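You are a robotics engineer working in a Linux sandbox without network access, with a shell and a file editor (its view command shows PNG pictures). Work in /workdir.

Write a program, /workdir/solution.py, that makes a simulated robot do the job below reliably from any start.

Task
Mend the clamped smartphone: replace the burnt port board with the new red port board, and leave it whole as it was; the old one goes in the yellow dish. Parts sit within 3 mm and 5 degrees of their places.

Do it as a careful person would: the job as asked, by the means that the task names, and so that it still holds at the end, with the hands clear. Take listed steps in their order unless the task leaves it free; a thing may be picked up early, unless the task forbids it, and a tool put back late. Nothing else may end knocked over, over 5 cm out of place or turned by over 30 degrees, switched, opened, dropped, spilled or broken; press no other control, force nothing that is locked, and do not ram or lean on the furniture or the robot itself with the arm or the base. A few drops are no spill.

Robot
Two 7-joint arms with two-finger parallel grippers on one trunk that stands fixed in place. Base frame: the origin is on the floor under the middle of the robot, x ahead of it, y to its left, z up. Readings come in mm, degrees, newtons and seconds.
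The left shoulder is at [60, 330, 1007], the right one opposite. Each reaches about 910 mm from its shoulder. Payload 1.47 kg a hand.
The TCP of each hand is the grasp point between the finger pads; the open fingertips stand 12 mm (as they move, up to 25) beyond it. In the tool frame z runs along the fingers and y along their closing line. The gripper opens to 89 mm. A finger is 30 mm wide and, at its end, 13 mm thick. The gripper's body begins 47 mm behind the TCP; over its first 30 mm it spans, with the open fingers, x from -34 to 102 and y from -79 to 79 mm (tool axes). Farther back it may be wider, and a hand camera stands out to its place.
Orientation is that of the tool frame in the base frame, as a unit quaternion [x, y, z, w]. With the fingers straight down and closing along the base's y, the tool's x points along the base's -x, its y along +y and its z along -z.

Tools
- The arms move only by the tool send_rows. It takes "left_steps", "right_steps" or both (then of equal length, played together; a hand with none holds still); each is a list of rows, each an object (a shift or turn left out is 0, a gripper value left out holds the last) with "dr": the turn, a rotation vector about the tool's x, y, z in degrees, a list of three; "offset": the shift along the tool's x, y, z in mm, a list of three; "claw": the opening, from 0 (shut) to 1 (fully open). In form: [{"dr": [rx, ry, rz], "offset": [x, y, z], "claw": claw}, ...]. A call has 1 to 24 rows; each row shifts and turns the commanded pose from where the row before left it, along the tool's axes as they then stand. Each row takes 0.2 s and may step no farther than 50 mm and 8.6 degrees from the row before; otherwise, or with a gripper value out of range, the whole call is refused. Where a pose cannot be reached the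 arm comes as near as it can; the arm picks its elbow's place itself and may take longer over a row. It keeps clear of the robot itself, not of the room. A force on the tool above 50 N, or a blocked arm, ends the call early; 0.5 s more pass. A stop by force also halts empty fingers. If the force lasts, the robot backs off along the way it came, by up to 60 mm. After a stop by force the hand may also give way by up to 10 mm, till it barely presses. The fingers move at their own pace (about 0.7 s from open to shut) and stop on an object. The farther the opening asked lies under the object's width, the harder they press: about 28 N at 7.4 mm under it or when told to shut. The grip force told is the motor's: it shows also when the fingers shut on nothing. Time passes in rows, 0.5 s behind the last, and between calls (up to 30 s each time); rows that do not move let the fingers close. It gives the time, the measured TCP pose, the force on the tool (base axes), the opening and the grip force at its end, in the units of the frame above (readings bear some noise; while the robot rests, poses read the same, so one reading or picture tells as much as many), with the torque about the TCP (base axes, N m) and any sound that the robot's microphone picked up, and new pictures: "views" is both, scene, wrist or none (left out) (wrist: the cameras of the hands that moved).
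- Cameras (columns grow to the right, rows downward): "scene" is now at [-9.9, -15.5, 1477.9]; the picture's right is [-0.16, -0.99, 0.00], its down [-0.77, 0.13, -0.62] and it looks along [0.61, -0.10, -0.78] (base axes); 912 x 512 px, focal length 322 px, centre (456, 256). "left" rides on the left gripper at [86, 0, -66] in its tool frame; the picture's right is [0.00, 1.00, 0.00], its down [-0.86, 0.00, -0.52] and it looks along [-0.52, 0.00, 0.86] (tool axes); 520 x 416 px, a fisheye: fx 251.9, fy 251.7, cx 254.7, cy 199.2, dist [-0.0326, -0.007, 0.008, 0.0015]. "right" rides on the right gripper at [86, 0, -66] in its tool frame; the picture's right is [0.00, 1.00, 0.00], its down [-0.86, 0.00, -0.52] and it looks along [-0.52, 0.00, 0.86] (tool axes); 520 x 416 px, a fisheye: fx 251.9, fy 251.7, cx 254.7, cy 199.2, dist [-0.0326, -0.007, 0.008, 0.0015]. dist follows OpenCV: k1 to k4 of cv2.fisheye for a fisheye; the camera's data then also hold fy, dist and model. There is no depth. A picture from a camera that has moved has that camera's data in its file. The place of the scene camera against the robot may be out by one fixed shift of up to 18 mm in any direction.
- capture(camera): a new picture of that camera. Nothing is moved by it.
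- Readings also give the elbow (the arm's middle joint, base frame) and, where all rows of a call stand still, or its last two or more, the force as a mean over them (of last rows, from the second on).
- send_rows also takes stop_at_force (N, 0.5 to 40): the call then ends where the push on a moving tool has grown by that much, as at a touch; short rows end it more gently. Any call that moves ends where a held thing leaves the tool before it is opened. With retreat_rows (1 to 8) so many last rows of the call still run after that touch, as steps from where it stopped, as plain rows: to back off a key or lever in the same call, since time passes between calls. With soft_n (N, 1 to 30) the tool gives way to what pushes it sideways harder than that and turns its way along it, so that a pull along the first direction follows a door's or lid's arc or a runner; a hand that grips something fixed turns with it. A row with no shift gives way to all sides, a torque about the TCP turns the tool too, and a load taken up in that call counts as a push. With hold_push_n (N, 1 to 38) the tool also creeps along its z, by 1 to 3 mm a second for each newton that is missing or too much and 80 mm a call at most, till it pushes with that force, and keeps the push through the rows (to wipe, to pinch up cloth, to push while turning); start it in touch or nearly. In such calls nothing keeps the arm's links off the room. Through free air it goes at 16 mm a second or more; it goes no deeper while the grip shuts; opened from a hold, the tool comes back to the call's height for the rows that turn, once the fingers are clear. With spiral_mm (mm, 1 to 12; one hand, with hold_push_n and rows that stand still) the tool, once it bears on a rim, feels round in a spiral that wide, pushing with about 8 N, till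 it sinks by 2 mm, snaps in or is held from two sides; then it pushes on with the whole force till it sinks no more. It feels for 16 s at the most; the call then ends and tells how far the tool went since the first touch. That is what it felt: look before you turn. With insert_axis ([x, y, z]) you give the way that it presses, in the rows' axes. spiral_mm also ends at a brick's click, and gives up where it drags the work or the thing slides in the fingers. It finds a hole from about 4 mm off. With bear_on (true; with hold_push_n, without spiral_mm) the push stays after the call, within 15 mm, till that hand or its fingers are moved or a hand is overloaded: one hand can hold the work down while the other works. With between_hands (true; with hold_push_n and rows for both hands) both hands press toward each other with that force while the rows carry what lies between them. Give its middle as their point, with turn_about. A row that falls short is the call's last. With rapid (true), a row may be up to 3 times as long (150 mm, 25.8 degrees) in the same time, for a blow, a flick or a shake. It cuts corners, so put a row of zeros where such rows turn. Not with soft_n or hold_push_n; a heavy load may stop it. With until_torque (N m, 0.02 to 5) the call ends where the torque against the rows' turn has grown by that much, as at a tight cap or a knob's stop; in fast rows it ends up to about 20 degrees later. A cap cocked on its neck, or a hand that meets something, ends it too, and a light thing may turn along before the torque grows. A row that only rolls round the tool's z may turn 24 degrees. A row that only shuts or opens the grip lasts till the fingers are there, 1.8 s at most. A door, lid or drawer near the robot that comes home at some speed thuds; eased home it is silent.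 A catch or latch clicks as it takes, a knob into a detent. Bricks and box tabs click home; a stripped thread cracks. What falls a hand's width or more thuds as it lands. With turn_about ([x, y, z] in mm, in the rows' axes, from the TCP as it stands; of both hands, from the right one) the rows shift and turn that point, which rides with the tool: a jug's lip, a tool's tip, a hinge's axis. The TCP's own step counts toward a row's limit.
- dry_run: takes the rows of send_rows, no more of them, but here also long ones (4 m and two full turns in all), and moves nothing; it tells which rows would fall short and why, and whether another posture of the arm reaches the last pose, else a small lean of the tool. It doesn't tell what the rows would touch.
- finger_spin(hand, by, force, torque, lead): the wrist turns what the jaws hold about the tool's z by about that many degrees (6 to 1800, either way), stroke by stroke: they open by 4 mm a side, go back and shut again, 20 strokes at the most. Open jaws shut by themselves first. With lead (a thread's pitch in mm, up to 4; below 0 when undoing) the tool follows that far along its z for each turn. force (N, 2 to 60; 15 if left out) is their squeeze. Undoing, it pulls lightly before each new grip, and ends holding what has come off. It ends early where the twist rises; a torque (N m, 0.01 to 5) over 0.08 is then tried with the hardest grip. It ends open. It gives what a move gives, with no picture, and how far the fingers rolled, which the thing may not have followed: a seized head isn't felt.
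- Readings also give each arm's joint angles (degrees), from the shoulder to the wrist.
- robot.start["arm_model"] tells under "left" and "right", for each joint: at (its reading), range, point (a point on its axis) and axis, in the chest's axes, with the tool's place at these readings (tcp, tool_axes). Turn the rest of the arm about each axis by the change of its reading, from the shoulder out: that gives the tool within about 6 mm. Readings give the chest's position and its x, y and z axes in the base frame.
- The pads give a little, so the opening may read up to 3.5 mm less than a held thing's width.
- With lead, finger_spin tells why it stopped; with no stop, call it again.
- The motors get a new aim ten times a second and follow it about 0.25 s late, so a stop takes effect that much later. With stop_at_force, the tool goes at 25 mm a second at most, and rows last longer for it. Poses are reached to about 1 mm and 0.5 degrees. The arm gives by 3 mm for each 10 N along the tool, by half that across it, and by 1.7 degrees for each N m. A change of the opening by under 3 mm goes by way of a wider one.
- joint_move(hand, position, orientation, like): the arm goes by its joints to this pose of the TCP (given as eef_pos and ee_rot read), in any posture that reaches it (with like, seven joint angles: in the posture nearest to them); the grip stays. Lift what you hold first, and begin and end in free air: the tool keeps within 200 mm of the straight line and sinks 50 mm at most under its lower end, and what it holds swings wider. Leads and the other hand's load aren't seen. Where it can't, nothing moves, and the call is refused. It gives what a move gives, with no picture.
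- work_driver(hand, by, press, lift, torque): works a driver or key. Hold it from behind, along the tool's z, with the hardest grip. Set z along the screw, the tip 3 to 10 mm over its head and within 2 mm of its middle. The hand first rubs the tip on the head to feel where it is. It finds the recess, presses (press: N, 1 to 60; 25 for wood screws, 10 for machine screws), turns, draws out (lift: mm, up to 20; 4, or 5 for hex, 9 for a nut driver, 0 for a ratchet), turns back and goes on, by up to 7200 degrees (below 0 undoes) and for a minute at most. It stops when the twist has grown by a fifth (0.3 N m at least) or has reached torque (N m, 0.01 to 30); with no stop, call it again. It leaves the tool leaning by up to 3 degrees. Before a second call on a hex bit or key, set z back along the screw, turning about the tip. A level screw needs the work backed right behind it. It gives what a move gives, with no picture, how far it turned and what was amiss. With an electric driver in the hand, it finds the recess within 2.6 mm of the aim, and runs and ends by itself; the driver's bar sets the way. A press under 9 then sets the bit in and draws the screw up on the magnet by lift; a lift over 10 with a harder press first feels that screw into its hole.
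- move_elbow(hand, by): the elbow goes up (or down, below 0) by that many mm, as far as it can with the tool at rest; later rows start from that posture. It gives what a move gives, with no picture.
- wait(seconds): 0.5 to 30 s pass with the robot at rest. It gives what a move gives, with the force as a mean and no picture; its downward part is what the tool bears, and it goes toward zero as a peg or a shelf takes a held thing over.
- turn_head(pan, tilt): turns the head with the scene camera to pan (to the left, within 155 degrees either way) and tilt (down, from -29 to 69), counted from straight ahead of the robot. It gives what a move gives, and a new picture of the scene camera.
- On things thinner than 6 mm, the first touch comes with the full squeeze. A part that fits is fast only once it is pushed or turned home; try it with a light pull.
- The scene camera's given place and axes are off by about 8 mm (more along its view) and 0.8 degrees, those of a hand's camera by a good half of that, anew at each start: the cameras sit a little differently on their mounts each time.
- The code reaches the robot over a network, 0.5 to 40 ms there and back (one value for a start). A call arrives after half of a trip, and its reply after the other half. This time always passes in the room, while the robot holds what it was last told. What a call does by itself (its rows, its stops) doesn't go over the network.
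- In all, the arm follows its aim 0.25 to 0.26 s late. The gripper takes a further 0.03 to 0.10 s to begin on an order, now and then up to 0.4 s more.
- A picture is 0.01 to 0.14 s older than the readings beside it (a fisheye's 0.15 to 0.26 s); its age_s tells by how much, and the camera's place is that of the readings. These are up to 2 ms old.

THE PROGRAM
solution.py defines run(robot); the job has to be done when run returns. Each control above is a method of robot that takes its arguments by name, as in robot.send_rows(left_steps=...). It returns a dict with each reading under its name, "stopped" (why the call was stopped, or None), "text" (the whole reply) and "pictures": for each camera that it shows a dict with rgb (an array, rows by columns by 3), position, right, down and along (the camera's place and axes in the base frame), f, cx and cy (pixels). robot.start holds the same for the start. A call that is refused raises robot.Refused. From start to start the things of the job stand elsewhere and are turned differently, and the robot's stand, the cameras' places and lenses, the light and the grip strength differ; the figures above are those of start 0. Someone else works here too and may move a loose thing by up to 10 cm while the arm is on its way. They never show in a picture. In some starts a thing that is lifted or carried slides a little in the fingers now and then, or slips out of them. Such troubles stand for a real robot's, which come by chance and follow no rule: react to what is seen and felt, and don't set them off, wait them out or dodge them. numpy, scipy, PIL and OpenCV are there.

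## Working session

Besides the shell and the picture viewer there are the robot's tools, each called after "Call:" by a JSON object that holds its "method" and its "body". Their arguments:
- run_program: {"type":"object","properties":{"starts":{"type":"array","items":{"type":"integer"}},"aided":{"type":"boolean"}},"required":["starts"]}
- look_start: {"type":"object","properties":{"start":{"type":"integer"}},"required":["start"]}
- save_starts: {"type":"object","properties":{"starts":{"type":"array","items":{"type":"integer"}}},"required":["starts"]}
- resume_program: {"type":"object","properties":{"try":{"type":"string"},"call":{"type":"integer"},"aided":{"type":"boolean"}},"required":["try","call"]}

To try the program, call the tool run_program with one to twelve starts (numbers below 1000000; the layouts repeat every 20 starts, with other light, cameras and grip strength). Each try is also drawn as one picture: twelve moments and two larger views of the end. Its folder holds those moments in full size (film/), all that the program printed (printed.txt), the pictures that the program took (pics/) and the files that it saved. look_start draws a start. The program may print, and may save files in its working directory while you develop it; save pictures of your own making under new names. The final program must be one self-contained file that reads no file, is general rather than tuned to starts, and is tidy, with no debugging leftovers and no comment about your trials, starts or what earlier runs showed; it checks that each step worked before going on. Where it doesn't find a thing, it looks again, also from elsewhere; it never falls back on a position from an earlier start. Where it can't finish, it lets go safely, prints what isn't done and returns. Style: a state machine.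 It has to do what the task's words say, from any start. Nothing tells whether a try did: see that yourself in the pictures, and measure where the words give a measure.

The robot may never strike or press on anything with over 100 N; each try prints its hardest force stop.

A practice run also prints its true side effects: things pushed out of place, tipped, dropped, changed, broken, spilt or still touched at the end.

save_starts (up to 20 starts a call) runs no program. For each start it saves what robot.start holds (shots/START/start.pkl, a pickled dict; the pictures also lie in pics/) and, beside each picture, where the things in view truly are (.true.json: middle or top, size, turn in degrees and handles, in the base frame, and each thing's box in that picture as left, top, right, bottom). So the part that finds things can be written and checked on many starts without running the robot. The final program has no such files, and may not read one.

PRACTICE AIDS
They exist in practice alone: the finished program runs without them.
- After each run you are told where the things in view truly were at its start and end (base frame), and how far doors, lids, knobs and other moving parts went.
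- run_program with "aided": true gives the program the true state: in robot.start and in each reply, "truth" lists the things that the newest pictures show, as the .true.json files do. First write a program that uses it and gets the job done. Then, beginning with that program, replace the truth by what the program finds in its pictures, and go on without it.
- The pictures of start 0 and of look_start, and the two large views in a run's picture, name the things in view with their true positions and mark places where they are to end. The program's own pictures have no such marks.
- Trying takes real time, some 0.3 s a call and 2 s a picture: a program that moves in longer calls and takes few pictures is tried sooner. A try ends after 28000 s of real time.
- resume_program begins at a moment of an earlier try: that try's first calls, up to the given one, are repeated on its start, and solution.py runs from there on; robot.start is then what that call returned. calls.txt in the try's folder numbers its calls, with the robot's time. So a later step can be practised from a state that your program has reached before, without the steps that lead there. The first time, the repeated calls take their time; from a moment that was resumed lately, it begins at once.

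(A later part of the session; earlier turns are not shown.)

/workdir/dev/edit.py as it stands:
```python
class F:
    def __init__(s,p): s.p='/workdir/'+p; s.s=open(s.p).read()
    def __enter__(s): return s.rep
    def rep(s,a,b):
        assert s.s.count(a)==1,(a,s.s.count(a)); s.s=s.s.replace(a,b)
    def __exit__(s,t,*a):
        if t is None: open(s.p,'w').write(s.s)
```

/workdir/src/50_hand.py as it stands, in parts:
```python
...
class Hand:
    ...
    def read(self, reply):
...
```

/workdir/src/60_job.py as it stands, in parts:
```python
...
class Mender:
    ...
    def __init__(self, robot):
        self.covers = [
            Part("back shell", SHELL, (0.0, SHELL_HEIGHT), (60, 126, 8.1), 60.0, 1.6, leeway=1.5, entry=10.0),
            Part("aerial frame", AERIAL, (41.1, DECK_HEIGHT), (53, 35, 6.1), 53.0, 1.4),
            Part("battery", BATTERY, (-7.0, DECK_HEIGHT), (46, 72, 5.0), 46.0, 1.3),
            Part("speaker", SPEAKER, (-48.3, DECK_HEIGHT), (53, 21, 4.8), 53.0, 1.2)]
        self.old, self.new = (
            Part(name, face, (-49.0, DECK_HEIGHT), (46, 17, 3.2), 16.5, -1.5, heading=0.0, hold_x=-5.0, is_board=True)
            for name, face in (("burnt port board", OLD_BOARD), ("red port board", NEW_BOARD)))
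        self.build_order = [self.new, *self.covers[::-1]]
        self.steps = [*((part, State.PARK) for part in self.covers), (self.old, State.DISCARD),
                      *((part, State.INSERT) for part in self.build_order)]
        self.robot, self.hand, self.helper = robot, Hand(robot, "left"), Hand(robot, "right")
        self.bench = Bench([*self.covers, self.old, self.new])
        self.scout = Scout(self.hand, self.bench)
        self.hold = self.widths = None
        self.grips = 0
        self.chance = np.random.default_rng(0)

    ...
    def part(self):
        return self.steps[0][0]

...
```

```bash
cd /workdir; cat src/52_bench.py src/55_scout.py
```

```text
# ---------------------------------------------------------------- what stands where

PHONE_TOP = SHELL_HEIGHT + 8.1
PHONE_SIZE, CLAMP_SIZE = (61, 127, DECK_HEIGHT), (96, 172, 8.5)
JAWS_SIZE, BOLT_SIZE = (44, 152, DECK_HEIGHT), (7, 7, 11.5)
PLATE_SIZE, POST_SIZE = (70, 50, 3.5), (38, 10, 12.0)
DISH_SIZE, DISH_FLOOR = (100, 85, 22), 4.0
GRIPPER_BODY = np.array(list(product((-34.0, 102.0), (-79.0, 79.0), (-70.0,))))


class Stuck(Exception):
    """The job cannot go on."""


@dataclass(eq=False)
class Part:
    """A part of the phone and the way to hold it.

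    `face` is how it looks from above, `shape` the side that it showed last.  `home` is its
    place along and over the clamp.  The hand holds it `width` wide at `hold_x`, with the tool's x
    turned by `heading` and the fingertips `tip_height` over its foot, or up to `leeway` lower.
    It is free of its seat once it is `entry` above it.
    """
    name: str
    face: Shape
    home: tuple
    size: tuple
    width: float
    tip_height: float
    leeway: float = 0.5
    heading: float = -90.0
    hold_x: float = 0.0
    entry: float = 5.0
    is_board: bool = False
    is_untouched: bool = True
    tries: int = 0
    shape: Shape = None
    pose: Pose = None
    seat: Pose = None
    spot: Pose = None

    def __post_init__(self):
        self.shape = self.face

    @property
    def is_face_up(self):
        return self.shape is self.face

    @property
    def is_long(self):
        return self.size[1] > FULL_OPENING

    @property
    def wall(self):
        """How high its sides reach."""
        return 1.0 if self.is_board and self.is_face_up else self.size[2] - 0.5

    def corners(self, pose):
        return pose.apply(np.array(list(product((-0.5, 0.5), (-0.5, 0.5), (0, 1)))) * [*self.size[:2], self.wall])

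    def grip(self, pose):
        """The tool's pose that holds the part lying at this pose."""
        return pose @ pointing_down([self.hold_x, 0, self.tip_height + tip_reach(self.width)], self.heading)

    def overhang(self, hold):
        """How far the part, held level at this pose in the tool, sticks out of the fingers for the other hand."""
        return -self.corners(hold)[:, 0].min() - FINGER_HALF_WIDTH if hold.tilt < 6.0 else 0.0

    def finger_prints(self):
        """Points under the open fingers as they come down beside the part, in its own frame."""
        return Pose.flat(self.hold_x, 0, 1.5, self.heading).apply(fingertips(self.width))


@dataclass
class Grip:
    """A way to take a part: the tool's pose, the width between the pads and how well they cover it."""
    tool: Pose
    width: float
    merit: float


def fingertips(width):
    """Points on the ends of the fingers, opened round that width, along the tool's axes."""
    finger = grid(2 * FINGER_HALF_WIDTH, FINGER_THICKNESS + 3.0)
    aside = np.array([0, (width + FINGER_THICKNESS + 4.0) / 2, 0])
    return np.r_[finger - aside, finger + aside]


def outside(pose, size, points):
    """How far the points lie outside a level rectangle of that size, negative inside."""
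    excess = np.abs(pose.levelled().inverse().apply(points)[..., :2]) - np.divide(size[:2], 2)
    return np.linalg.norm(np.maximum(excess, 0), axis=-1) + np.minimum(excess.max(axis=-1), 0)


class Bench:
    """The things on the bench, as far as they have been seen."""

    def __init__(self, parts):
        self.parts = parts
        self.phone = self.dish = self.rest = None
        self.points = self.bare = None

    @property
    def height(self):
        return self.phone.p[2]

    def is_on_phone(self, pose):
        return pose.p[2] > self.height + DECK_HEIGHT - 3.0 and outside(self.phone, PHONE_SIZE, pose.p) < 0

    def is_in_dish(self, pose):
        return pose.p[2] < self.height + 16.0 and outside(self.dish, DISH_SIZE, pose.p) < -6.0

    def is_in_range(self, pose):
        """Whether a part can have got there, by a fall or by another's hand."""
        return -20.0 < pose.p[2] - self.height < 45.0 and outside(self.phone, (480.0, 100.0), pose.p) < 115.0

    def others(self, part):
        """The (pose, size) of everything on the bench but this part."""
        things = [(self.phone, CLAMP_SIZE), (self.phone, PHONE_SIZE), (self.phone, JAWS_SIZE),
                  (self.dish, DISH_SIZE), (self.rest, PLATE_SIZE), (self.rest, POST_SIZE),
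                  *((self.phone @ Pose([bolt.x, bolt.y, 0]), BOLT_SIZE) for bolt in CLAMP.patches[1:]),
                  *((other.pose, other.size) for other in self.parts if other is not part)]
        return [(pose, size) for pose, size in things if pose is not None]

    def clearance(self, part, points):
        """How far each point is from the nearest other thing that stands higher than it."""
        return np.min([np.where(points[..., 2] < pose.p[2] + size[2], outside(pose, size, points), np.inf)
                       for pose, size in self.others(part)], axis=0)

    def can_grip(self, part):
        """Whether the part lies face up and level enough for its usual grip, with room for the fingers."""
        if not part.is_face_up or abs(wrap(part.pose.yaw + part.heading - self.phone.yaw - 30.0)) > 165.0:
            return False
        if self.is_on_phone(part.pose):
            return part.pose.tilt < 12.0
        return part.pose.tilt < 6.0 and self.clearance(part, part.pose.apply(part.finger_prints())).min() > 0.5

    def grips(self, part):
        """The ways in which the pads can get at two opposite sides of the part, however it leans."""
        middle, top = part.pose.apply([[0, 0, part.wall / 2], [0, 0, part.wall]])
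        for axis in (0,) if part.is_long else (0, 1):
            across, along = part.pose.R[:, axis], part.pose.R[:, 1 - axis]
            if across @ self.phone.R @ [1, 1, 0] > 0:
                across = -across
            runs = np.arange(-part.size[1 - axis] / 2 + 2.0, part.size[1 - axis] / 2 - 1.0, 2.0)
            sides = top + runs[:, None] * along + np.multiply.outer([[-0.5], [0.5]], part.size[axis] * across)
            level = across - across[2] * part.pose.R[:, 2] / part.pose.R[2, 2]
            for rolled, pitched in ((0.0, 0.0), (0.5, 0.0), (1.0, 0.0), (1.0, 0.5), (1.0, 1.0)):
                y = level + rolled * (across - level)
                x = np.cross(UP + pitched * (part.pose.R[:, 2] - UP), y)
                axes = np.stack([x, y, np.cross(x, y)], axis=1)
                axes /= np.linalg.norm(axes, axis=0)
                for run in np.arange(runs[0] - 6.0, runs[-1] + 7.0, 2.0):
                    grip = self.sink(part, Pose(middle + run * along, axes), sides)
                    roll, lean = np.arccos(min(grip.tool.R[:, 1] @ across, 1.0)), np.radians(grip.tool.tilt)
                    yield replace(grip, merit=grip.merit * np.cos(2 * roll) * np.cos(lean) * (1 - abs(run) / 150))

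    def sink(self, part, tips, sides):
        """The grip that results if the fingertips go down from this pose, as far as they can and need to."""
        tips = Pose(tips.p, within_reach(tips @ Pose([0, 0, -tip_reach(0)])).R)
        sides = tips.inverse().apply(sides)
        width = float(np.ptp(part.corners(part.pose) @ tips.R[:, 1]))
        depths = np.arange(-8.0, 12.0, 0.5)
        fingers = tips.apply(fingertips(width) + np.multiply.outer(depths, UP)[:, None]) + 0.3 * UP
        free = np.all((self.clearance(part, fingers) > 0.5) & (fingers[..., 2] > self.height), axis=1)
        free &= tips.apply(GRIPPER_BODY)[:, 2].min() + depths * tips.R[2, 2] > self.height + PHONE_TOP - 4.0
        cover = np.clip(depths[:, None, None] - sides[..., 2], 0, 3.0) * (np.abs(sides[..., 0]) < FINGER_HALF_WIDTH)
        merits = cover.sum(axis=2).min(axis=1) / 45 * np.minimum.accumulate(free)
        best = np.argmax(merits >= 0.9 * merits.max())
        return Grip(tips @ Pose([0, 0, depths[best] - tip_reach(width)]), width, np.tanh(3 * merits[best]))

    def way_out(self, part):
        """The short, straight way along which the part best slides to where it can be gripped."""
        lying = part.pose.levelled().at_height(self.height)
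        body, fingers = lying.apply(grid(*part.size[:2])), lying.apply(part.finger_prints())
        best, best_cost = None, np.inf
        for angle in range(0, 360, 15):
            ways = np.arange(0.0, 140.0, 4.0)[:, None, None] * turned((self.phone.yaw + angle) * UP)[:, 0]
            depth = np.maximum(-self.clearance(part, body + ways), 0).mean(axis=1)
            free = self.clearance(part, np.r_[body, fingers] + ways).min(axis=1) > 6.0
            along = (lying.p + ways[:, 0] - self.phone.p) @ self.phone.R[:, 1]
            free &= np.abs(along) <= max(abs(along[0]), CLAMP_SIZE[1] / 2) + 1.0
            free[:4] = False
            count = free.argmax()
            cost = count + depth[:count].sum() + 50 * np.maximum(np.diff(depth[:count + 1]), 0).sum()
            if free.any() and cost < best_cost:
                best, best_cost = ways[count, 0], cost
        if best is None:
            raise Stuck(f"there is no room to take hold of the {part.name}")
        return best

    def touch_point(self, part):
        """The place nearest to the middle of the part's top where the shut fingertips have room."""
        top = part.pose.apply([0, 0, part.size[2] - 0.5])
        places = top + grid(90.0, 90.0) / 3 @ self.phone.R.T
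        tips = grid(2 * FINGER_THICKNESS, 2 * FINGER_HALF_WIDTH) @ self.phone.R.T
        cramp = np.maximum(1.5 - self.clearance(part, places[:, None] + tips).min(axis=1), 0)
        return places[(np.linalg.norm(places - top, axis=1) + 10 * cramp).argmin()]

    def free_spot(self, part, heading, blocked):
        """The nearest place beside the clamp with room for the part and the fingers, now and later."""
        free = self.bare & (self.clearance(part, self.points) > 3.0)
        for spot in blocked:
            free &= outside(spot, (50, 50), self.points) > 0
        now, later = (np.abs(turned(angle * UP)[:2, 1]) for angle in (heading, part.heading))
        if not part.is_face_up:
            later = np.ones(2)
        grain = np.linalg.norm(self.points[0, 1] - self.points[0, 0])
        wish = self.phone.apply([-212.0, 30.0, 0] if part.is_long else [-110.0, part.home[0] * 1.5, 0])
        for margin in (16.0, 8.0, 0.0):
            room = np.add(part.size[:2], margin) + np.maximum(24.0 * now, (36.0 + margin / 2) * later)
            kernel = np.ones(tuple((room[::-1] / grain).astype(int) | 1), np.uint8)
            places = self.points[cv2.erode(free.astype(np.uint8), kernel, borderValue=0) > 0]
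            if len(places):
                return Pose(places[np.linalg.norm(places - wish, axis=1).argmin()], self.phone.R)
        raise Stuck(f"there is no room to lay down the {part.name}")

    def route(self, part, start, end, spare):
        """Poses on the bench's level by which a part is carried so that it can be taken up again if it
        falls: end first and squarely over the edge of the phone, and not over the spare board."""
        (x0, y0, _), (x1, y1, _), (spare_x, spare_y, _) = self.phone.inverse().apply([start.p, end.p, spare.p])
        reach, span = (CLAMP_SIZE[0] + max(part.size[:2])) / 2 + 10.0, 55.0 - min(part.size[:2]) / 2
        ends, lanes = np.clip([x0, x1], -reach, reach), np.linspace(-span, span, 91)
        detour = np.abs(lanes - (y0 if abs(x0) < abs(x1) else y1))
        if max(x0, CLAMP_SIZE[0] / 2) < spare_x < x1:
            ends, detour = [x0, spare_x + 30.0], detour + 10 * np.maximum(50.0 - np.abs(lanes - spare_y), 0)
        if np.ptp(ends) < 25.0:
            return []
        return [self.phone @ Pose.flat(x, lanes[detour.argmin()], 0, 90 * part.is_long) for x in ends]

    def note_rest(self, spare):
        """The spare board's rest stands under it, if it lies at the rest's height."""
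        if abs(spare.p[2] - self.height - POST_SIZE[2]) < 2.0 and spare.tilt < 6.0:
            self.rest = spare.levelled().at_height(self.height)
# ---------------------------------------------------------------- looking for things

BENCH_GUESS = 780.0
CARRY_HEIGHT, LOOK_HEIGHT, SEARCH_HEIGHT = PHONE_TOP + 6.0, PHONE_TOP + 20.0, 210.0
COLOUR_TOLERANCE = 0.36


class Scout:
    """Takes the empty hand about the bench and finds things with its camera."""

    def __init__(self, hand, bench):
        self.hand, self.bench = hand, bench

    @property
    def station(self):
        """A pose in free air near the phone, at an easy distance from the shoulder."""
        outward = (self.bench.phone.p - SHOULDER)[:2]
        place = SHOULDER[:2] + outward * EASY_REACH / np.linalg.norm(outward)
        return pointing_down([*place, self.bench.height + SEARCH_HEIGHT], EASY_HEADING)

    def travel(self, pose, opening=None):
        """Go over everything on the bench and down to the pose.  False if the hand did not get there."""
        hand = self.hand
        height = self.bench.height + CARRY_HEIGHT + tip_reach(0) + max(sag(hand.aim), sag(pose))
        over = pose.at_height(max(pose.p[2], height))
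        if hand.aim.p[2] < height - 1.0:
            hand.move(hand.aim.at_height(height), pace=25.0)
        hand.move(*hand.way_to(over, height), opening=opening, pace=30.0)
        if (hand.is_twisted and hand.may_unfold) or not hand.is_at(over):
            hand.unfold(self.station)
            hand.move(*hand.way_to(over, height), opening=opening, pace=30.0)
        hand.may_unfold = not hand.is_twisted
        if opening is not None and abs(hand.opening - opening) > 2.0:
            hand.set_opening(opening)
        if hand.is_at(over) and pose.p[2] < height:
            hand.move(pose, pace=5.0, stop_at_force=4.0)
        return hand.is_at(pose)

    def look_down(self, point, height, heading, slant=(0.0, 0.0)):
        """A picture taken from that high over the point; slant turns the line of sight about it."""
        axes = Pose.flat(*point, heading) @ Pose([0, 0, 0], turned([*slant, 0.0]))
        camera = axes @ Pose([0, 0, height], FINGERS_DOWN.R @ turned(90 * UP))
        self.travel(within_reach(camera @ CAMERA_ON_TOOL.inverse()), opening=FULL_OPENING)
        return self.hand.look()

    def look_beside(self, place, heading, back, height=LOOK_HEIGHT):
        """A picture with the open fingers pointing down, back mm behind the place and that high over the bench."""
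        point = [*place[:2], self.bench.height + height + tip_reach(FULL_OPENING)]
        tool = within_reach(pointing_down(point, self.bench.phone.yaw + heading) @ Pose([-back, 0, 0]))
        self.travel(tool.shifted(max(sag(tool) - 15.0, 0.0) * UP), opening=FULL_OPENING)
        return self.hand.look()

    def search_phone(self):
        """Find the phone roughly: likely places in the scene pictures, checked with the hand's camera."""
        hand, bench = self.hand, self.bench
        pictures = hand.robot.start["pictures"]
        for pan in (0, -30, 30, None):
            scene = View(pictures["scene"])
            for _, guess in spot(scene, CLOSED_PHONE, np.array([560.0, 50.0, BENCH_GUESS]), 330.0, 5.0, count=3):
                bench.phone = guess
                hand.unfold(self.station)
                view = self.look_down(guess.p, 320.0, EASY_HEADING)
                poses = [pose for _, pose in spot(view, CLOSED_PHONE, guess.p, 90.0, 4.0, count=2)]
                poses += [pose @ Pose.flat(0, 0, 0, 180) for pose in poses]
                best = max((fit([view], CLOSED_PHONE, pose, LIFTED, (10, 7, 4, 3, 2)) for pose in poses),
                           key=lambda seen: seen.support)
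                if best.support > 0.6:
                    bench.phone = best.pose
                    return
            if pan is not None:
                hand.move(hand.aim.at_height(1100.0), pointing_down([350.0, 380.0, 1100.0], EASY_HEADING))
                pictures = hand.robot.turn_head(pan=pan, tilt=52)["pictures"]
        bench.phone = None
        raise Stuck("the phone was not found")

    def measure_phone(self):
        """Picture the closed phone from several sides, feel its height and calibrate the camera on it."""
        hand, rough = self.hand, self.bench.phone
        top = rough.p + PHONE_TOP * UP
        views = [self.look_down(top, 175.0, rough.yaw - 90, slant) for slant in ((0, 0), (22, 0), (-22, 0))]
        views += [self.look_beside(rough.p, *stand, LOOK_HEIGHT + 15) for stand in ((0, 70), (-90, 70), (-90, 15))]
        poses = []
        for view in views:
            pose = spot(view, CLOSED_PHONE, rough.p, 25.0, 3.0, np.arange(-6, 7, 3) + rough.yaw, count=1)[0][1]
            pose = fit([view], CLOSED_PHONE, pose, LIFTED, (8, 5, 3, 2)).pose
            poses.append(fit([view], CLOSED_PHONE, pose, FREE, (3, 2, 1)).pose)

        self.travel(rough @ pointing_down([0, -15, PHONE_TOP + 15 + tip_reach(0)], -90), opening=0.0)
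        if not hand.feel(-35 * UP, pace=1.5):
            raise Stuck("the phone is not where it was seen")
        hand.mount, self.bench.phone, support = calibrate(views, poses, hand.tips[2] - PHONE_TOP)
        if support < 0.6:
            raise Stuck("the pictures of the phone do not agree")

    def map_bench(self):
        """See where the bench is bare on the phone's left."""
        bench = self.bench
        view = self.look_down(bench.phone.apply([-160.0, 70.0, 0]), 280.0, bench.phone.yaw - 90)
        across, along = np.meshgrid(np.arange(-330.0, -48.0, 2.0), np.arange(-120.0, 170.0, 2.0))
        bench.points = bench.phone.apply(np.stack([across, along, 0 * across], -1))
        picture = np.log(cv2.GaussianBlur(view.colours(bench.points), (0, 0), 1.2) + 10)
        picture -= np.median(picture, axis=(0, 1))
        tint, edge = np.ptp(picture, axis=-1), np.hypot(*np.gradient(picture.mean(-1)))
        bench.bare = view.sees(bench.points) & (tint < 0.2) & (edge < 0.06)

    def overviews(self, near):
        """Pictures from above, first of the place near, then all round the phone."""
        phone = self.bench.phone
        places = phone.apply([[x, y, 0] for x in (-170.0, 0.0, 130.0, 230.0) for y in (-30.0, 120.0)])
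        for place in [near, *sorted(places, key=lambda place: np.linalg.norm(place - near))]:
            place = np.array([*place[:2], self.bench.height])
            yield place, self.look_down(place, SEARCH_HEIGHT, phone.yaw - 45)

    def sight_dish(self, view, near, half):
        """The dish's pose if the picture shows it within half of the place near, else None."""
        centre = np.array([*near[:2], self.bench.height])
        for _, pose in spot(view, DISH, centre, half, 3.0, range(0, 180, 10), count=3):
            seen = fit([view], DISH, pose, FLAT, (6, 4, 2))
            if seen.support > 0.45 and seen.in_view > 0.4 and colour_miss(view, DISH, seen.pose) < COLOUR_TOLERANCE:
                return seen.pose
        return None

    def search_dish(self):
        bench = self.bench
        for place, view in self.overviews(bench.phone.apply([200.0, 0, 0]) if bench.dish is None else bench.dish.p):
            dish = self.sight_dish(view, place, 150.0)
            if dish is not None:
                return dish
        raise Stuck("the yellow dish was not found")

    def candidates(self, view, part, place, half):
        """Poses, the likeliest first, at which one picture may show the part, at any height it can lie at."""
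        grain = 2.5 if part.shape.radius > 50 else 1.5
        fits = []
        for height in self.bench.height + np.array([0.0, 0.5, 1.0]) * DECK_HEIGHT:
            for _, pose in spot(view, part.shape, np.array([*place[:2], height]), half, grain):
                seen = fit([view], part.shape, pose, LIFTED, (4, 3, 2, 1))
                if seen.support < 0.8:
                    seen = fit_leaning([view], part.shape, seen.pose)
                if seen.support > 0.5 and seen.in_view > 0.5 and self.bench.is_in_range(seen.pose):
                    fits.append(seen)
        poses = []
        for seen in sorted(fits, key=lambda seen: -seen.support):
            is_new = not any(seen.pose.is_near(pose, 8.0, 20.0) for pose in poses)
            if is_new and colour_miss(view, part.shape, seen.pose) < COLOUR_TOLERANCE:
                poses.append(seen.pose)
        return poses[:3]

    def inspect(self, part, guess):
        """The part's pose from two close pictures, or None if it does not lie near the guess."""
        views = [self.look_beside(guess.p, part.heading, 75.0)]
        seen = fit(views, part.shape, guess, LIFTED, (4, 3, 2, 1))
        pose = seen.pose
        if seen.support < 0.75 or colour_miss(views[0], part.shape, pose) > COLOUR_TOLERANCE:
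            poses = self.candidates(views[0], part, guess.p, 45.0)
            if not poses:
                return None
            pose = poses[0]
        views.append(self.look_beside(pose.p, part.heading, 0.0))
        seen = fit_leaning(views, part.shape, fit(views, part.shape, pose, LIFTED).pose)
        if seen.support < 0.65:
            return None
        if np.ptp(part.corners(seen.pose)[::2, 2]) > 3.0:
            return seen.pose
        levels = self.bench.height + np.array([0.0, DISH_FLOOR, CLAMP_SIZE[2], POST_SIZE[2], part.home[1]])
        level = levels[np.abs(levels - 0.5 - seen.pose.p[2]).argmin()]
        rests_on_it = -2.5 < seen.pose.p[2] - level < (0.8 if level == levels[-1] else 1.5)
        flat = fit(views, part.shape, seen.pose.levelled().at_height(level if rests_on_it else seen.pose.p[2]),
                   FLAT, (1.2, 0.8))
        return flat.pose if flat.support > seen.support - 0.3 else seen.pose

    def locate(self, part):
        """See where and how the part lies: where it was last seen, or else wherever a search finds it."""
        for guess in self.guesses(part):
            pose = self.inspect(part, guess)
            if pose is not None:
                part.pose = pose
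                return
        raise Stuck(f"the {part.name} was not found")

    def guesses(self, part):
        """Poses at which the part may lie, each with the side that it would show set as its shape."""
        near = self.bench.phone.apply([110.0, 0, 0]) if part.pose is None else part.pose.p
        for part.shape in (part.shape, UNDERSIDES[part.face] if part.is_face_up else part.face):
            if part.pose is not None:
                yield part.pose.levelled()
            for place, view in self.overviews(near):
                yield from self.candidates(view, part, place, 130.0)
```

```bash
cd /workdir; cat dev/trace.py dev/flip.py dev/drop.py dev/story.sh dev/mk.sh
```

```text
# ---- development tracing (not part of the final file)
import sys as _sys, time as _time
np.set_printoptions(precision=2,suppress=True,linewidth=200)
_M=[None]; _NPIC=[0]; _T={}; _LAST={}
def _fp(p):
    if p is None: return 'None'
    m=_M[0]
    if m.bench.phone is not None: p=m.bench.phone.inverse()@p
    return f'({p.p[0]:.1f},{p.p[1]:.1f},{p.p[2]:.1f};{p.yaw:.1f}'+(f' t{p.tilt:.1f})' if p.tilt>0.05 else ')')
_F=open('trace.txt','w')
_print=print
def print(*a,**k): _print(*a,file=_F,flush=True); _print(*a) if str(a[0]).startswith(('The','Giving','Not')) else None
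def _say(*a): _print(f'[{_M[0].hand.reply["time_s"]:.0f}]',*a,file=_F,flush=True)
def _wrap(cls,name,after):
    f=getattr(cls,name)
    def g(self,*a,**k):
        r=f(self,*a,**k); after(self,r,*a,**k); return r
    setattr(cls,name,g)
def _caller(n=2):
    f=_sys._getframe(n)
    while f.f_code.co_name in('g','_wrap') or f.f_code.co_name.startswith('_'): f=f.f_back
    return f.f_code.co_name
_wrap(Mender,'__init__',lambda s,r,*a:_M.__setitem__(0,s))
for _n in ('survey','find','drag','grip','rescue','turn_over','park','discard','insert','press'):
    if hasattr(Mender,_n): _wrap(Mender,_n,lambda s,r,n=_n:_say(n.upper(),s.part.name,'->',r.name,_fp(s.part.pose),s.hand.last_sound or '','open',s.hand.open_catches,('q %s'%np.round(s.hand.joints[:2])) if n in('find','survey') else ''))
_fit=fit
_NAMES={id(v):k for k,v in globals().items() if isinstance(v,Shape)}
def fit(views,shape,pose,free=FLAT,reaches=(3.0,2.0,1.2,0.8)):
    r=_fit(views,shape,pose,free,reaches); who=_sys._getframe(1).f_code.co_name
    if who in('inspect','grip','measure_hold','sight_dish'): _say('   fit',who,_NAMES.get(id(shape),'?'),len(views),len(free),_fp(r.pose),f's{r.support:.2f} v{r.in_view:.2f}','pic',_NPIC[0])
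    return r
_cal=calibrate
def calibrate(*a):
    r=_cal(*a); print('calibrate',r[0],r[1].p,round(r[1].yaw,2),round(r[2],2)); return r
_wrap(Scout,'candidates',lambda s,r,*a:_say('   candidates',[_fp(getattr(p,'pose',p)) for p in r],'pic',_NPIC[0]))
_wrap(Bench,'way_out',lambda s,r,*a:_say('   way',r@s.phone.R))
_wrap(Hand,'unfold',lambda s,r,*a:_say('   unfold',s.joints))
def _felt(s,r,by,force=2.0,pace=1.0):
    m=_M[0]; t=m.bench.phone.inverse().apply(s.tips)
    _say('   feel',_caller(),force,r,'tips',t,'part',_fp(s.pose@m.hold) if m.hold is not None else '','w',s.opening)
_wrap(Hand,'feel',_felt)
_wrap(Hand,'drag',lambda s,r,*a:_say('   dragged tips',_M[0].bench.phone.inverse().apply(s.tips),'f',s.force))
def _gripped(s,r,op):
    m=_M[0]
    if _caller() in('grip','rescue'): _say('   close',op,'w',s.opening,'gf',s.squeeze,'tip',round(s.tips[2]-m.part.pose.p[2],2),'fz',s.force[2])
_wrap(Hand,'set_opening',_gripped)
def _read(s,r,reply):
    if _M[0] is None: return
    m=_M[0]; st=reply['stopped'] or ''
    if st and 'force on the tool changed' not in st: _say('   STOP',st[:110],'f',s.force,'w',s.opening)
    for l in reply['text'].splitlines():
        if l.startswith('heard'): _say('   ',l)
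    if reply.get('pictures'): _NPIC[0]+=1
    for t in reply.get('truth',[]):
        if 'centre' in t and any(k in t['name'] for k in ('shell','aerial','pouch','speaker','port board','dish','rest','felt')):
            o=_T.get(t['name']); n=(np.array(t['centre']),t.get('yaw',0),t.get('tilt',0)); _LAST[t['name']]=t
            if o is None or np.linalg.norm(o[0]-n[0])>2.5 or abs(o[1]-n[1])>2 or abs(o[2]-n[2])>2:
                _T[t['name']]=n
                if o is not None and m.bench.phone is not None and (m.hold is None or m.part.name.split()[0] not in t['name'] or n[2]>3):
                    _say('      TRUE',t['name'],m.bench.phone.inverse().apply(n[0]).round(),round(wrap(n[1]-m.bench.phone.yaw)),n[2])
_wrap(Hand,'read',_read)
_mh=Mender.measure_hold
def _mh2(s):
    old=s.hold; r=_mh(s); _say('   hold change',old.change_to(s.hold),r); return r
Mender.measure_hold=_mh2
_grips=Bench.grips
def _grips2(s,part):
    r=list(_grips(s,part)); g=max(r,key=lambda g:g.merit); T=s.phone.inverse()@g.tool
    _say(f'   plan merit {g.merit:.2f} w {g.width:.1f} tips',T.apply([0,0,tip_reach(g.width)]),f'head {T.yaw:.0f} lean {T.tilt:.0f}'); return r
Bench.grips=_grips2
def _hs(s,r,op):
    m=_M[0]
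    if _caller()=='turn_over': _say('   ',s.side,'open',round(op,1),'w',s.opening,'gf',s.squeeze,'f',s.force,'tips',m.bench.phone.inverse().apply(s.tips),'q',np.round(s.joints))
_wrap(Hand,'set_opening',_hs)


# ---- development only: turn each parked part face down
_flipped={'back shell','battery'}
_next=Mender.next_step
def _next2(s):
    p=s.part
    if s.goal is State.PARK and p.name not in _flipped:
        _flipped.add(p.name)
        for k in range(3):
            p.shape=Shape(*p.face.patches); turned_=False
            try:
                st=s.rescue()
                turned_=st is State.TURN_OVER
                if turned_: st=s.turn_over()
                if st is State.PARK: s.park()
            finally: p.shape=p.face
            if turned_: break
            s.scout.locate(p)
        _say('FLIPPED',p.name,_NPIC[0],_fp(p.pose))
        if p is not s.old: return State.FIND
    return _next(s)
Mender.next_step=_next2
_i=Mender.__init__
def _i2(s,r):
    _i(s,r); s.steps.insert(5,(s.new,State.PARK)); s.steps.insert(4,(s.old,State.PARK))
Mender.__init__=_i2
MOST_TRIES=14


# ---- development only: open the fingers in mid carry, to practise recovery
_DROPS=1; _left={}; _rng=[None]
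_send=Hand.send
def _send2(s,rows,**o):
    m=_M[0]
    if m is not None and s is m.hand and m.hold is not None and not o and len(rows)>2:
        if _rng[0] is None: _rng[0]=np.random.default_rng(int(abs(m.hand.mount).sum()*1e6))
        d=np.cumsum([np.hypot(*r.get('offset',[0,0])[:2]) for r in rows]); key=(m.part.name,m.goal)
        if d[-1]>60 and _left.setdefault(key,_DROPS)>0:
            _left[key]-=1
            at=_rng[0].uniform(15,min(d[-1]-10,110)); k=int(np.searchsorted(d,at)); r=rows[k]
            share=(at-(d[k-1] if k else 0))/(d[k]-(d[k-1] if k else 0))
            _send(s,rows[:k]+[{'offset':[v*share for v in r['offset']],'dr':[v*share for v in r['dr']]}])
            _say('   INJECT drop at',_fp(s.pose@m.hold))
            _send(s,[{'offset':[v*0.4 for v in r['offset']],'claw':(s.opening+5)/89}])
            _send(s,[{'claw':max(m.widths[0]-6,1)/89}])
            s.aim=s.pose; raise Lost
    _send(s,rows,**o)
Hand.send=_send2

#!/bin/bash
# story.sh run t0 t1 [extra exclude pattern]
awk -F'[][]' -v a=${2:-0} -v b=${3:-99999} '/^\[/{t=$2} t+0>=a && t+0<=b' /workdir/runs/$1/trace.txt | grep -v "${4:-fit \|feel \|close \|candidates \[\]\|unfold\|hold change\|heard\|right open\|left open}" | sed 's/ open [-0-9]* *\(q .*\)\?$//; s/  */ /g; s/ port board//; s/ frame//; s/ module//; s/pouch //; s/back //; s/; the commanded pose is now the measured one//; s/ pop$//' | cut -c1-130
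#!/bin/bash
cd /workdir; cat src/[1-6]*.py "$@" > solution.py; python3 -m py_compile solution.py
```

```bash
cd /workdir; dev/story.sh 036_start0 180 700 'fit \|candidates \[\]\|unfold\|hold change\|heard' | head -150
```

```text
[185] TRUE aerial [-113. 60. 23.] 0 179
[188] TRUE aerial [-113. 60. 6.] 0 179
[188] feel park 2.0 True tips [-113.89 60.13 -0.36] part (-113.5,61.6,-0.5;-0.2 t0.2) w 34.2
[189] TRUE aerial [-114. 61. 3.] -1 180
[190] PARK aerial -> FIND (-113.5,61.6,-0.5;-0.2 t0.2)
[190] FLIPPED aerial 21 (-113.5,61.6,-0.5;-0.2 t0.2)
[260] FIND aerial -> RESCUE (-113.6,60.4,0.0;-1.2)
[260] plan merit 0.99 w 53.0 tips [-113.62 60.93 2.8 ] head -91 lean 0
[270] feel rescue 1.5 False tips [-114.71 61.08 0.58] part w 40.6
[271] close 22.5 w 34.4 gf 28.1 tip 0.36 fz 1.1
[274] TRUE aerial [-113. 61. 40.] -1 179
[274] feel rescue 20.0 False tips [-114.09 61.19 36.76] part (-113.1,60.5,36.4;-1.2 t0.1) w 34.4
[274] RESCUE aerial -> TURN_OVER (-113.6,60.4,0.0;-1.2)
[278] TRUE aerial [-124. 30. 92.] 115 179
[279] TRUE aerial [-125. 32. 92.] 115 155
[279] feel turn_over 2.0 False tips [-119.98 17.16 98.25] part (-121.0,16.8,98.9;-154.5 t64.8) w 21.9
[279] right open 3.6 w 6.1 gf 27.5 f [0.8 0.3 0.9] tips [-119.81 17.3 98.56] q [ 36. 29. -1. 137. -40. -53. -79.]
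[290] left open 44.4 w 44.3 gf 0.1 f [-0.2 -0.3 -1.3] tips [-124.46 30.66 91.17] q [ 88. -12. -74. 136. 17. 51. 74.]
[291] TRUE aerial [-127. 31. 91.] 115 27
[300] left open 31.4 w 34.3 gf 8.3 f [-0.5 0.8 1. ] tips [-125.72 29.26 87.83] q [ 87. -13. -73. 137. 16. 50. 74.]
[300] right open 22.1 w 21.8 gf 0.1 f [-0.1 0. -0.6] tips [-119.8 17.59 99. ] q [ -4. 37. 46. 141. -24. -42. 69.]
[300] TURN_OVER aerial -> PARK (-113.6,60.4,0.0;-1.2)
[317] feel park 2.0 True tips [-115.69 63.01 0.65] part (-114.7,62.4,0.3;0.1) w 34.3
[318] PARK aerial -> FIND (-114.7,62.4,0.3;0.1)
[325] FIND aerial -> NEXT (-114.8,63.1,0.0;-0.2)
[336] FIND battery -> GRIP (-0.2,-7.1,23.4;0.1) 
[342] feel lower_beside 2.5 False tips [-0.89 -8.02 25.58] part w 52.8
[345] close 36.0 w 45.8 gf 25.8 tip 1.26 fz 1.1
[346] GRIP battery -> PARK (-0.0,-7.2,23.4;-0.0)
[353] feel park 2.0 True tips [-109.13 -10.85 0.66] part (-109.1,-10.6,-0.6;0.3 t0.1) w 45.8
[355] PARK battery -> FIND (-109.1,-10.6,-0.6;0.3 t0.1)
[360] FIND battery -> NEXT (-108.9,-10.4,0.0;0.5)
[364] FIND speaker -> GRIP (-0.2,-48.6,23.4;-0.2) 
[370] feel lower_beside 2.5 False tips [ -1.19 -48.36 26.21] part w 60.0
[375] close 43.0 w 53.0 gf 26.0 tip 1.32 fz 0.2
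[376] GRIP speaker -> PARK (-0.2,-48.6,23.4;-0.4)
[382] feel park 2.0 True tips [-110.84 -70.53 1.32] part (-110.5,-71.6,-0.0;0.2 t0.1) w 53.0
[384] PARK speaker -> FIND (-110.5,-71.6,-0.0;0.2 t0.1)
[389] FIND speaker -> NEXT (-110.1,-71.3,0.0;0.5)
[389] plan merit 0.94 w 53.0 tips [-110.07 -71.77 1.15] head -90 lean 0
[396] feel rescue 1.5 True tips [-109.17 -72.31 -0.53] part w 58.6
[399] close 35.10000000000004 w 52.9 gf 27.0 tip -0.3 fz 3.8
[402] feel rescue 20.0 False tips [-108.92 -71.83 35.5 ] part (-110.2,-70.8,35.8;0.4 t0.1) w 52.9
[402] RESCUE speaker -> PARK (-110.1,-71.3,0.0;0.5)
[407] feel park 2.0 True tips [-191.24 -80.05 -0. ] part (-192.6,-79.0,0.0;0.4 t0.5) w 52.9
[408] PARK speaker -> FIND (-192.6,-79.0,0.0;0.4 t0.5)
[414] plan merit 0.99 w 21.0 tips [-190.74 -79.27 1.15] head 0 lean 0
[423] feel rescue 1.5 True tips [-190.51 -80.31 -0.16] part w 26.6
[426] close 12.7 w 20.8 gf 28.2 tip -0.08 fz 2.9
[429] feel rescue 20.0 False tips [-189.99 -78.73 36.11] part (-190.1,-77.7,36.2;0.2) w 20.3
[429] RESCUE speaker -> TURN_OVER (-190.2,-79.3,0.0;0.2)
[434] TRUE speaker [-125. 29. 92.] 115 25
[434] feel turn_over 2.0 False tips [-119.25 17.45 99.41] part (-118.9,17.0,98.5;-154.6 t65.2) w 20.9
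[434] right open 2.3 w 5.1 gf 26.2 f [0. 0.6 0.6] tips [-118.71 17.14 98.85] q [ 26. 29. 10. 138. -38. -51. -85.]
[444] TRUE speaker [-125. 29. 91.] 115 28
[444] left open 30.3 w 30.4 gf 0.1 f [-0.4 -1. 0.3] tips [-125.12 29.4 89.39] q [ 20. -3. -7. 136. 30. 55. 64.]
[446] TRUE speaker [-124. 32. 93.] 115 159
[454] left open 17.3 w 20.6 gf 10.6 f [ 1. -0.2 -0.3] tips [-124.08 28.52 86.97] q [ 20. -3. -6. 136. 30. 55. 64.]
[454] right open 20.8 w 20.9 gf 0.0 f [ 0.2 0.6 -0.9] tips [-118.99 17.38 97.94] q [-14. 46. 60. 143. -12. -40. 50.]
[454] TURN_OVER speaker -> PARK (-190.2,-79.3,0.0;0.2)
[468] TRUE speaker [-110. -82. 22.] 0 180
[470] TRUE speaker [-112. -82. 6.] 0 180
[470] feel park 2.0 True tips [-112.54 -82.1 -0.18] part (-112.6,-81.1,-0.1;-0.0 t0.2) w 20.6
[471] TRUE speaker [-112. -82. 2.] 0 180
[472] PARK speaker -> FIND (-112.6,-81.1,-0.1;-0.0 t0.2)
[472] FLIPPED speaker 47 (-112.6,-81.1,-0.1;-0.0 t0.2)
[507] candidates ['(-129.3,5.1,11.7;177.0 t12.9)'] pic 51
[516] candidates ['(-113.4,-37.5,6.8;-94.5 t8.8)'] pic 52
[568] candidates ['(107.2,-8.4,-1.8;29.5 t22.8)'] pic 57
[614] FIND speaker -> RESCUE (-110.9,-81.5,0.0;-0.1)
[614] plan merit 0.99 w 21.0 tips [-111.38 -81.53 1.15] head -0 lean 0
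[624] feel rescue 1.5 True tips [-111.34 -81.62 -0.27] part w 26.3
[625] close 12.7 w 13.0 gf 1.1 tip 0.48 fz 4.9
The speaker left the fingers.
[626] TRUE speaker [-111. -78. 2.] 0 180
[634] FIND speaker -> RESCUE (-110.6,-78.1,0.0;0.2)
[634] plan merit 0.99 w 21.0 tips [-111.11 -78.07 1.15] head 0 lean 0
[644] feel rescue 1.5 True tips [-108.97 -78.04 -0.15] part w 27.3
[646] STOP stopped in row 1 (left hand): the held thing left the tool f [ 0. -0.8 0.5] w 16.0
[646] TRUE speaker [-111. -75. 2.] 0 180
[646] close 12.7 w 16.0 gf 0.1 tip 0.55 fz 0.5
The speaker left the fingers.
[667] FIND speaker -> RESCUE (-110.2,-73.9,0.0;0.3)
[667] plan merit 0.94 w 53.0 tips [-110.18 -74.45 1.15] head -90 lean 0
[675] feel rescue 1.5 True tips [-110.03 -70.09 -0.42] part w 58.7
[676] close 35.100000000000016 w 53.2 gf 27.2 tip -0.15 fz 4.8
[680] TRUE speaker [-110. -75. 38.] 0 180
[680] feel rescue 20.0 False tips [-109.55 -70.63 35.05] part (-110.5,-74.5,35.2;0.3 t0.1) w 53.2
[680] RESCUE speaker -> PARK (-110.2,-73.9,0.0;0.3)
[682] TRUE speaker [-192. -78. 19.] 0 180
[684] TRUE speaker [-192. -78. 3.] 0 180
[684] feel park 2.0 True tips [-191.23 -74.49 0.12] part (-192.2,-78.3,0.2;-0.1 t0.5) w 53.0
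[686] PARK speaker -> FIND (-192.2,-78.3,0.2;-0.1 t0.5)
[692] FIND speaker -> RESCUE (-191.0,-77.7,0.0;-0.1)
[692] plan merit 0.99 w 21.0 tips [-191.47 -77.73 1.15] head -0 lean 0
```

```bash
cd /workdir; cp -r src src_ctx6; cat > /tmp/e.py <<'EOF'
exec(open('dev/edit.py').read())
with F('src/52_bench.py') as rep:
    rep("""    is_board: bool = False
    is_untouched""","""    is_board: bool = False
    has_legs: bool = False
    is_untouched""")
    rep("""    @property
    def wall(self):""","""    @property
    def grip_axes(self):
        \"\"\"The axes across which it has sides that the pads can hold.\"\"\"
        return (0,) if self.is_long or (self.has_legs and not self.is_face_up) else (0, 1)

    @property
    def wall(self):""")
    rep("for axis in (0,) if part.is_long else (0, 1):","for axis in part.grip_axes:")
    rep("np.arange(runs[0] - 6.0, runs[-1] + 7.0, 2.0)","np.arange(runs[0] - 8.0, runs[-1] + 9.0, 2.0)")
with F('src/60_job.py') as rep:
    rep("53.0, 1.4),","53.0, 1.4, has_legs=True),")
    rep("53.0, 1.2)]","53.0, 1.2, has_legs=True)]")
EOF
python3 /tmp/e.py; sed -i "s/_flipped={'back shell','battery'}/_flipped={'back shell','battery','aerial frame'}/" dev/flip.py; dev/mk.sh dev/trace.py dev/flip.py; dev/story.sh 036_start9 150 420 'fit \|candidates \[\]\|unfold\|hold change\|heard' | head -40
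```

```text
[154] left open 44.3 w 44.1 gf 0.1 f [-0.3 -0.1 0.4] tips [-125.16 30.23 90.46] q [ 76. 6. -70. 128. 35. 62. 55.]
[156] TRUE aerial [-124. 33. 93.] 115 156
[164] left open 31.3 w 34.5 gf 7.1 f [ 3.3 -0.9 0.1] tips [-124.21 29.61 87.77] q [ 78. 7. -72. 128. 36. 62. 54.]
[164] TRUE aerial [-126. 31. 93.] 115 156
[164] right open 22.1 w 22.4 gf 0.2 f [-0.7 0.7 0.5] tips [-118.38 17.9 99.43] q [-16. 61. 73. 132. 12. -35. 19.]
[164] TURN_OVER aerial -> PARK (-110.1,61.7,0.0;0.3)
[177] TRUE aerial [-111. 62. 22.] 1 180
[179] TRUE aerial [-110. 62. 6.] 1 180
[179] feel park 2.0 True tips [-110.69 61.66 0.06] part (-110.3,61.9,-0.1;0.1 t0.2) w 34.5
[180] TRUE aerial [-110. 61. 3.] 1 180
[181] PARK aerial -> FIND (-110.3,61.9,-0.1;0.1 t0.2)
[181] FLIPPED aerial 21 (-110.3,61.9,-0.1;0.1 t0.2)
[247] FIND aerial -> RESCUE (-110.0,61.9,0.0;-0.0)
[247] plan merit 0.99 w 53.0 tips [-109.97 62.38 2.8 ] head -90 lean 0
[257] feel rescue 1.5 False tips [-110.18 62.17 1.12] part w 40.9
[258] close 22.5 w 34.4 gf 27.6 tip 0.75 fz 0.5
[261] TRUE aerial [-110. 63. 39.] 0 180
[261] feel rescue 20.0 False tips [-109.82 63.09 37.15] part (-109.7,62.7,36.4;-0.0) w 34.4
[261] RESCUE aerial -> TURN_OVER (-110.0,61.9,0.0;-0.0)
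[265] TRUE aerial [-124. 30. 93.] 115 180
[266] TRUE aerial [-125. 31. 92.] 114 155
[266] STOP stopped in row 8 (left hand): the held thing left the tool f [-0.1 -0.4 0.2] w 22.4
[266] feel turn_over 2.0 False tips [-119.38 16.64 98.67] part (-119.7,16.9,98.9;-155.2 t64.9) w 22.4
[266] right open 3.6 w 4.2 gf 0.0 f [ 0. -0.8 0.3] tips [-119.25 16.36 98.82] q [ 19. 35. 20. 128. -37. -43. -88.]
The aerial left the fingers.
[292] candidates ['(-117.2,35.8,2.4;113.5 t7.5)'] pic 34
[299] FIND aerial -> RESCUE (-117.1,35.8,2.0;113.5 t7.0)
[299] plan merit 0.99 w 53.0 tips [-117.91 35.67 4.28] head 23 lean 4
[308] feel rescue 1.5 False tips [-117.45 35.43 2.72] part w 41.7
[309] TRUE aerial [-112. 36. 6.] -66 12
[309] close 22.5 w 24.5 gf 5.4 tip 2.77 fz 9.0
The aerial left the fingers.
[310] feel recover 2.0 True tips [-115.71 36.12 5.7 ] part (-117.2,36.0,3.0;113.6 t7.3) w 22.8
[311] TRUE aerial [-112. 36. 3.] -66 0
[320] candidates ['(-111.8,39.7,3.4;114.0 t3.0)'] pic 38
[326] FIND aerial -> RESCUE (-112.0,39.7,4.0;114.5)
[326] plan merit 0.99 w 53.0 tips [-112.49 39.54 6.8 ] head 24 lean 0
[334] feel rescue 1.5 False tips [-111.7 38.94 4.43] part w 41.8
[335] TRUE aerial [-103. 40. 3.] -65 0
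[335] close 22.50000000000004 w 22.2 gf 0.1 tip 1.54 fz 6.4
```

Call:
{"method": "run_program", "body": {"starts": [0,2,9,13], "aided": true}}

```text
start 0: the program ran to its end; ended at 1147 s after 672 calls; force stops 0; side effects: none; picture: runs/037_start0/film.png
truly, at the start (base frame, mm): red port board middle [578.0, -41.0, 794.0], turned -26.0 degrees; back shell middle [495.0, 43.0, 807.0], turned -45.0 degrees; yellow dish top [651.0, -134.0, 784.0], turned -45.0 degrees; felt cleaning pad middle [587.0, 220.0, 788.0]; board rest middle [578.0, -41.0, 786.0], turned -26.0 degrees; white parts tray middle [693.0, 128.0, 790.0], turned -45.0 degrees; yellow dish middle [651.0, -134.0, 791.0], turned -45.0 degrees; steel tweezers middle [768.0, 81.0, 784.0], turned 50.0 degrees; tweezer leg middle [756.0, 71.0, 784.0], turned to -0.0 degrees (shut 0.0, open 4.0)
truly, at the end (base frame, mm): back shell middle [495.0, 43.0, 807.0], turned -45.0 degrees; burnt port board middle [653.0, -134.0, 786.0], turned -38.0 degrees; yellow dish top [650.0, -134.0, 784.0], turned -45.0 degrees; board rest middle [578.0, -41.0, 786.0], turned -26.0 degrees; white parts tray middle [693.0, 128.0, 790.0], turned -45.0 degrees; yellow dish middle [650.0, -134.0, 791.0], turned -45.0 degrees; felt cleaning pad middle [587.0, 220.0, 788.0]; precision screwdriver middle [831.0, 47.0, 788.0], turned 39.0 degrees; charging board middle [845.0, -59.0, 788.0], turned -37.0 degrees; fitted battery middle [877.0, -16.0, 788.0], turned -37.0 degrees; red scrap tray middle [799.0, 262.0, 800.0], turned -45.0 degrees; open phone middle [884.0, -7.0, 787.0], turned -37.0 degrees
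truly, parts that move: tweezer leg turns from 0 (shut) to 4 (open) degrees: -0 at the start, -0 to -0 on the way, -0 at the end; left brown drawer slides from 0 (shut) to 340 (open) mm: 0 at the start, 0 to 0 on the way, 0 at the end
The speaker left the fingers.
The battery left the fingers.
The phone is mended and the burnt board lies in the dish.

start 2: the program ran to its end; ended at 1140 s after 650 calls; force stops 0; side effects: pressed on wallx- with the arm or base; picture: runs/037_start2/film.png
truly, at the start (base frame, mm): red port board middle [578.0, -45.0, 794.0], turned -45.0 degrees; back shell middle [530.0, 78.0, 807.0], turned -45.0 degrees; yellow dish top [686.0, -99.0, 784.0], turned -45.0 degrees; felt cleaning pad middle [622.0, 255.0, 788.0]; board rest middle [578.0, -45.0, 786.0], turned -45.0 degrees; yellow dish middle [686.0, -99.0, 791.0], turned -45.0 degrees; white parts tray middle [728.0, 163.0, 790.0], turned -45.0 degrees
truly, at the end (base frame, mm): back shell middle [530.0, 78.0, 807.0], turned -45.0 degrees; burnt port board middle [683.0, -100.0, 786.0], turned -34.0 degrees; yellow dish top [686.0, -99.0, 784.0], turned -45.0 degrees; board rest middle [578.0, -45.0, 786.0], turned -45.0 degrees; felt cleaning pad middle [622.0, 255.0, 788.0]; white parts tray middle [728.0, 163.0, 790.0], turned -45.0 degrees; yellow dish middle [686.0, -99.0, 791.0], turned -45.0 degrees; tweezer leg middle [791.0, 106.0, 784.0], turned to -0.0 degrees (shut 0.0, open 4.0); precision screwdriver middle [867.0, 82.0, 788.0], turned 39.0 degrees; charging board middle [880.0, -23.0, 788.0], turned -37.0 degrees; fitted battery middle [912.0, 19.0, 788.0], turned -37.0 degrees; red scrap tray middle [834.0, 297.0, 800.0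], turned -45.0 degrees; open phone middle [919.0, 29.0, 787.0], turned -37.0 degrees
truly, parts that move: tweezer leg turns from 0 (shut) to 4 (open) degrees: -0 at the start, -0 to -0 on the way, -0 at the end; left brown drawer slides from 0 (shut) to 340 (open) mm: 0 at the start, 0 to 0 on the way, 0 at the end
The speaker left the fingers.
The phone is mended and the burnt board lies in the dish.

start 9: the program ran to its end; ended at 1109 s after 637 calls; force stops 0; side effects: pressed on wallx- with the arm or base; picture: runs/037_start9/film.png
truly, at the start (base frame, mm): red port board middle [647.0, 14.0, 794.0], turned -23.0 degrees; back shell middle [530.0, 78.0, 807.0], turned -45.0 degrees; yellow dish top [686.0, -99.0, 784.0], turned -45.0 degrees; felt cleaning pad middle [622.0, 255.0, 788.0]; board rest middle [647.0, 14.0, 786.0], turned -23.0 degrees; yellow dish middle [686.0, -99.0, 791.0], turned -45.0 degrees
truly, at the end (base frame, mm): back shell middle [530.0, 78.0, 807.0], turned -45.0 degrees; burnt port board middle [686.0, -98.0, 786.0], turned -34.0 degrees; yellow dish top [686.0, -99.0, 784.0], turned -45.0 degrees; board rest middle [647.0, 14.0, 786.0], turned -23.0 degrees; felt cleaning pad middle [622.0, 255.0, 788.0]; white parts tray middle [728.0, 163.0, 790.0], turned -45.0 degrees; yellow dish middle [686.0, -99.0, 791.0], turned -45.0 degrees; precision screwdriver middle [867.0, 82.0, 788.0], turned 39.0 degrees; charging board middle [880.0, -23.0, 788.0], turned -37.0 degrees; fitted battery middle [912.0, 19.0, 788.0], turned -37.0 degrees; red scrap tray middle [834.0, 297.0, 800.0], turned -45.0 degrees; open phone middle [919.0, 29.0, 787.0], turned -37.0 degrees
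truly, parts that move: tweezer leg turns from 0 (shut) to 4 (open) degrees: -0 at the start, -0 to -0 on the way, -0 at the end; left brown drawer slides from 0 (shut) to 340 (open) mm: 0 at the start, 0 to 0 on the way, 0 at the end
The burnt port board left the fingers.
The phone is mended and the burnt board lies in the dish.

start 13: the program ran to its end; ended at 1110 s after 619 calls; force stops 0; side effects: none; picture: runs/037_start13/film.png
truly, at the start (base frame, mm): red port board middle [626.0, 66.0, 794.0], turned -62.0 degrees; back shell middle [530.0, 149.0, 807.0], turned -45.0 degrees; yellow dish top [686.0, -28.0, 784.0], turned -45.0 degrees; felt cleaning pad middle [622.0, 326.0, 788.0]; board rest middle [626.0, 66.0, 786.0], turned -62.0 degrees; yellow dish middle [686.0, -28.0, 791.0], turned -45.0 degrees; white parts tray middle [728.0, 234.0, 790.0], turned -45.0 degrees
truly, at the end (base frame, mm): back shell middle [530.0, 149.0, 807.0], turned -45.0 degrees; burnt port board middle [686.0, -28.0, 786.0], turned -30.0 degrees; yellow dish top [686.0, -28.0, 784.0], turned -45.0 degrees; board rest middle [626.0, 66.0, 786.0], turned -62.0 degrees; white parts tray middle [728.0, 234.0, 790.0], turned -45.0 degrees; yellow dish middle [686.0, -28.0, 791.0], turned -45.0 degrees; felt cleaning pad middle [622.0, 326.0, 788.0]; steel tweezers middle [804.0, 187.0, 784.0], turned 50.0 degrees; tweezer leg middle [791.0, 177.0, 784.0], turned to -0.0 degrees (shut 0.0, open 4.0); precision screwdriver middle [867.0, 153.0, 788.0], turned 39.0 degrees; charging board middle [880.0, 48.0, 788.0], turned -37.0 degrees; fitted battery middle [912.0, 90.0, 788.0], turned -37.0 degrees; red scrap tray middle [834.0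, 368.0, 800.0], turned -45.0 degrees; open phone middle [919.0, 99.0, 787.0], turned -37.0 degrees; rubber work mat middle [958.0, 68.0, 781.0], turned -45.0 degrees
truly, parts that move: tweezer leg turns from 0 (shut) to 4 (open) degrees: -0 at the start, -0 to -0 on the way, -0 at the end; left brown drawer slides from 0 (shut) to 340 (open) mm: 0 at the start, 0 to 0 on the way, 0 at the end
The phone is mended and the burnt board lies in the dish.
```

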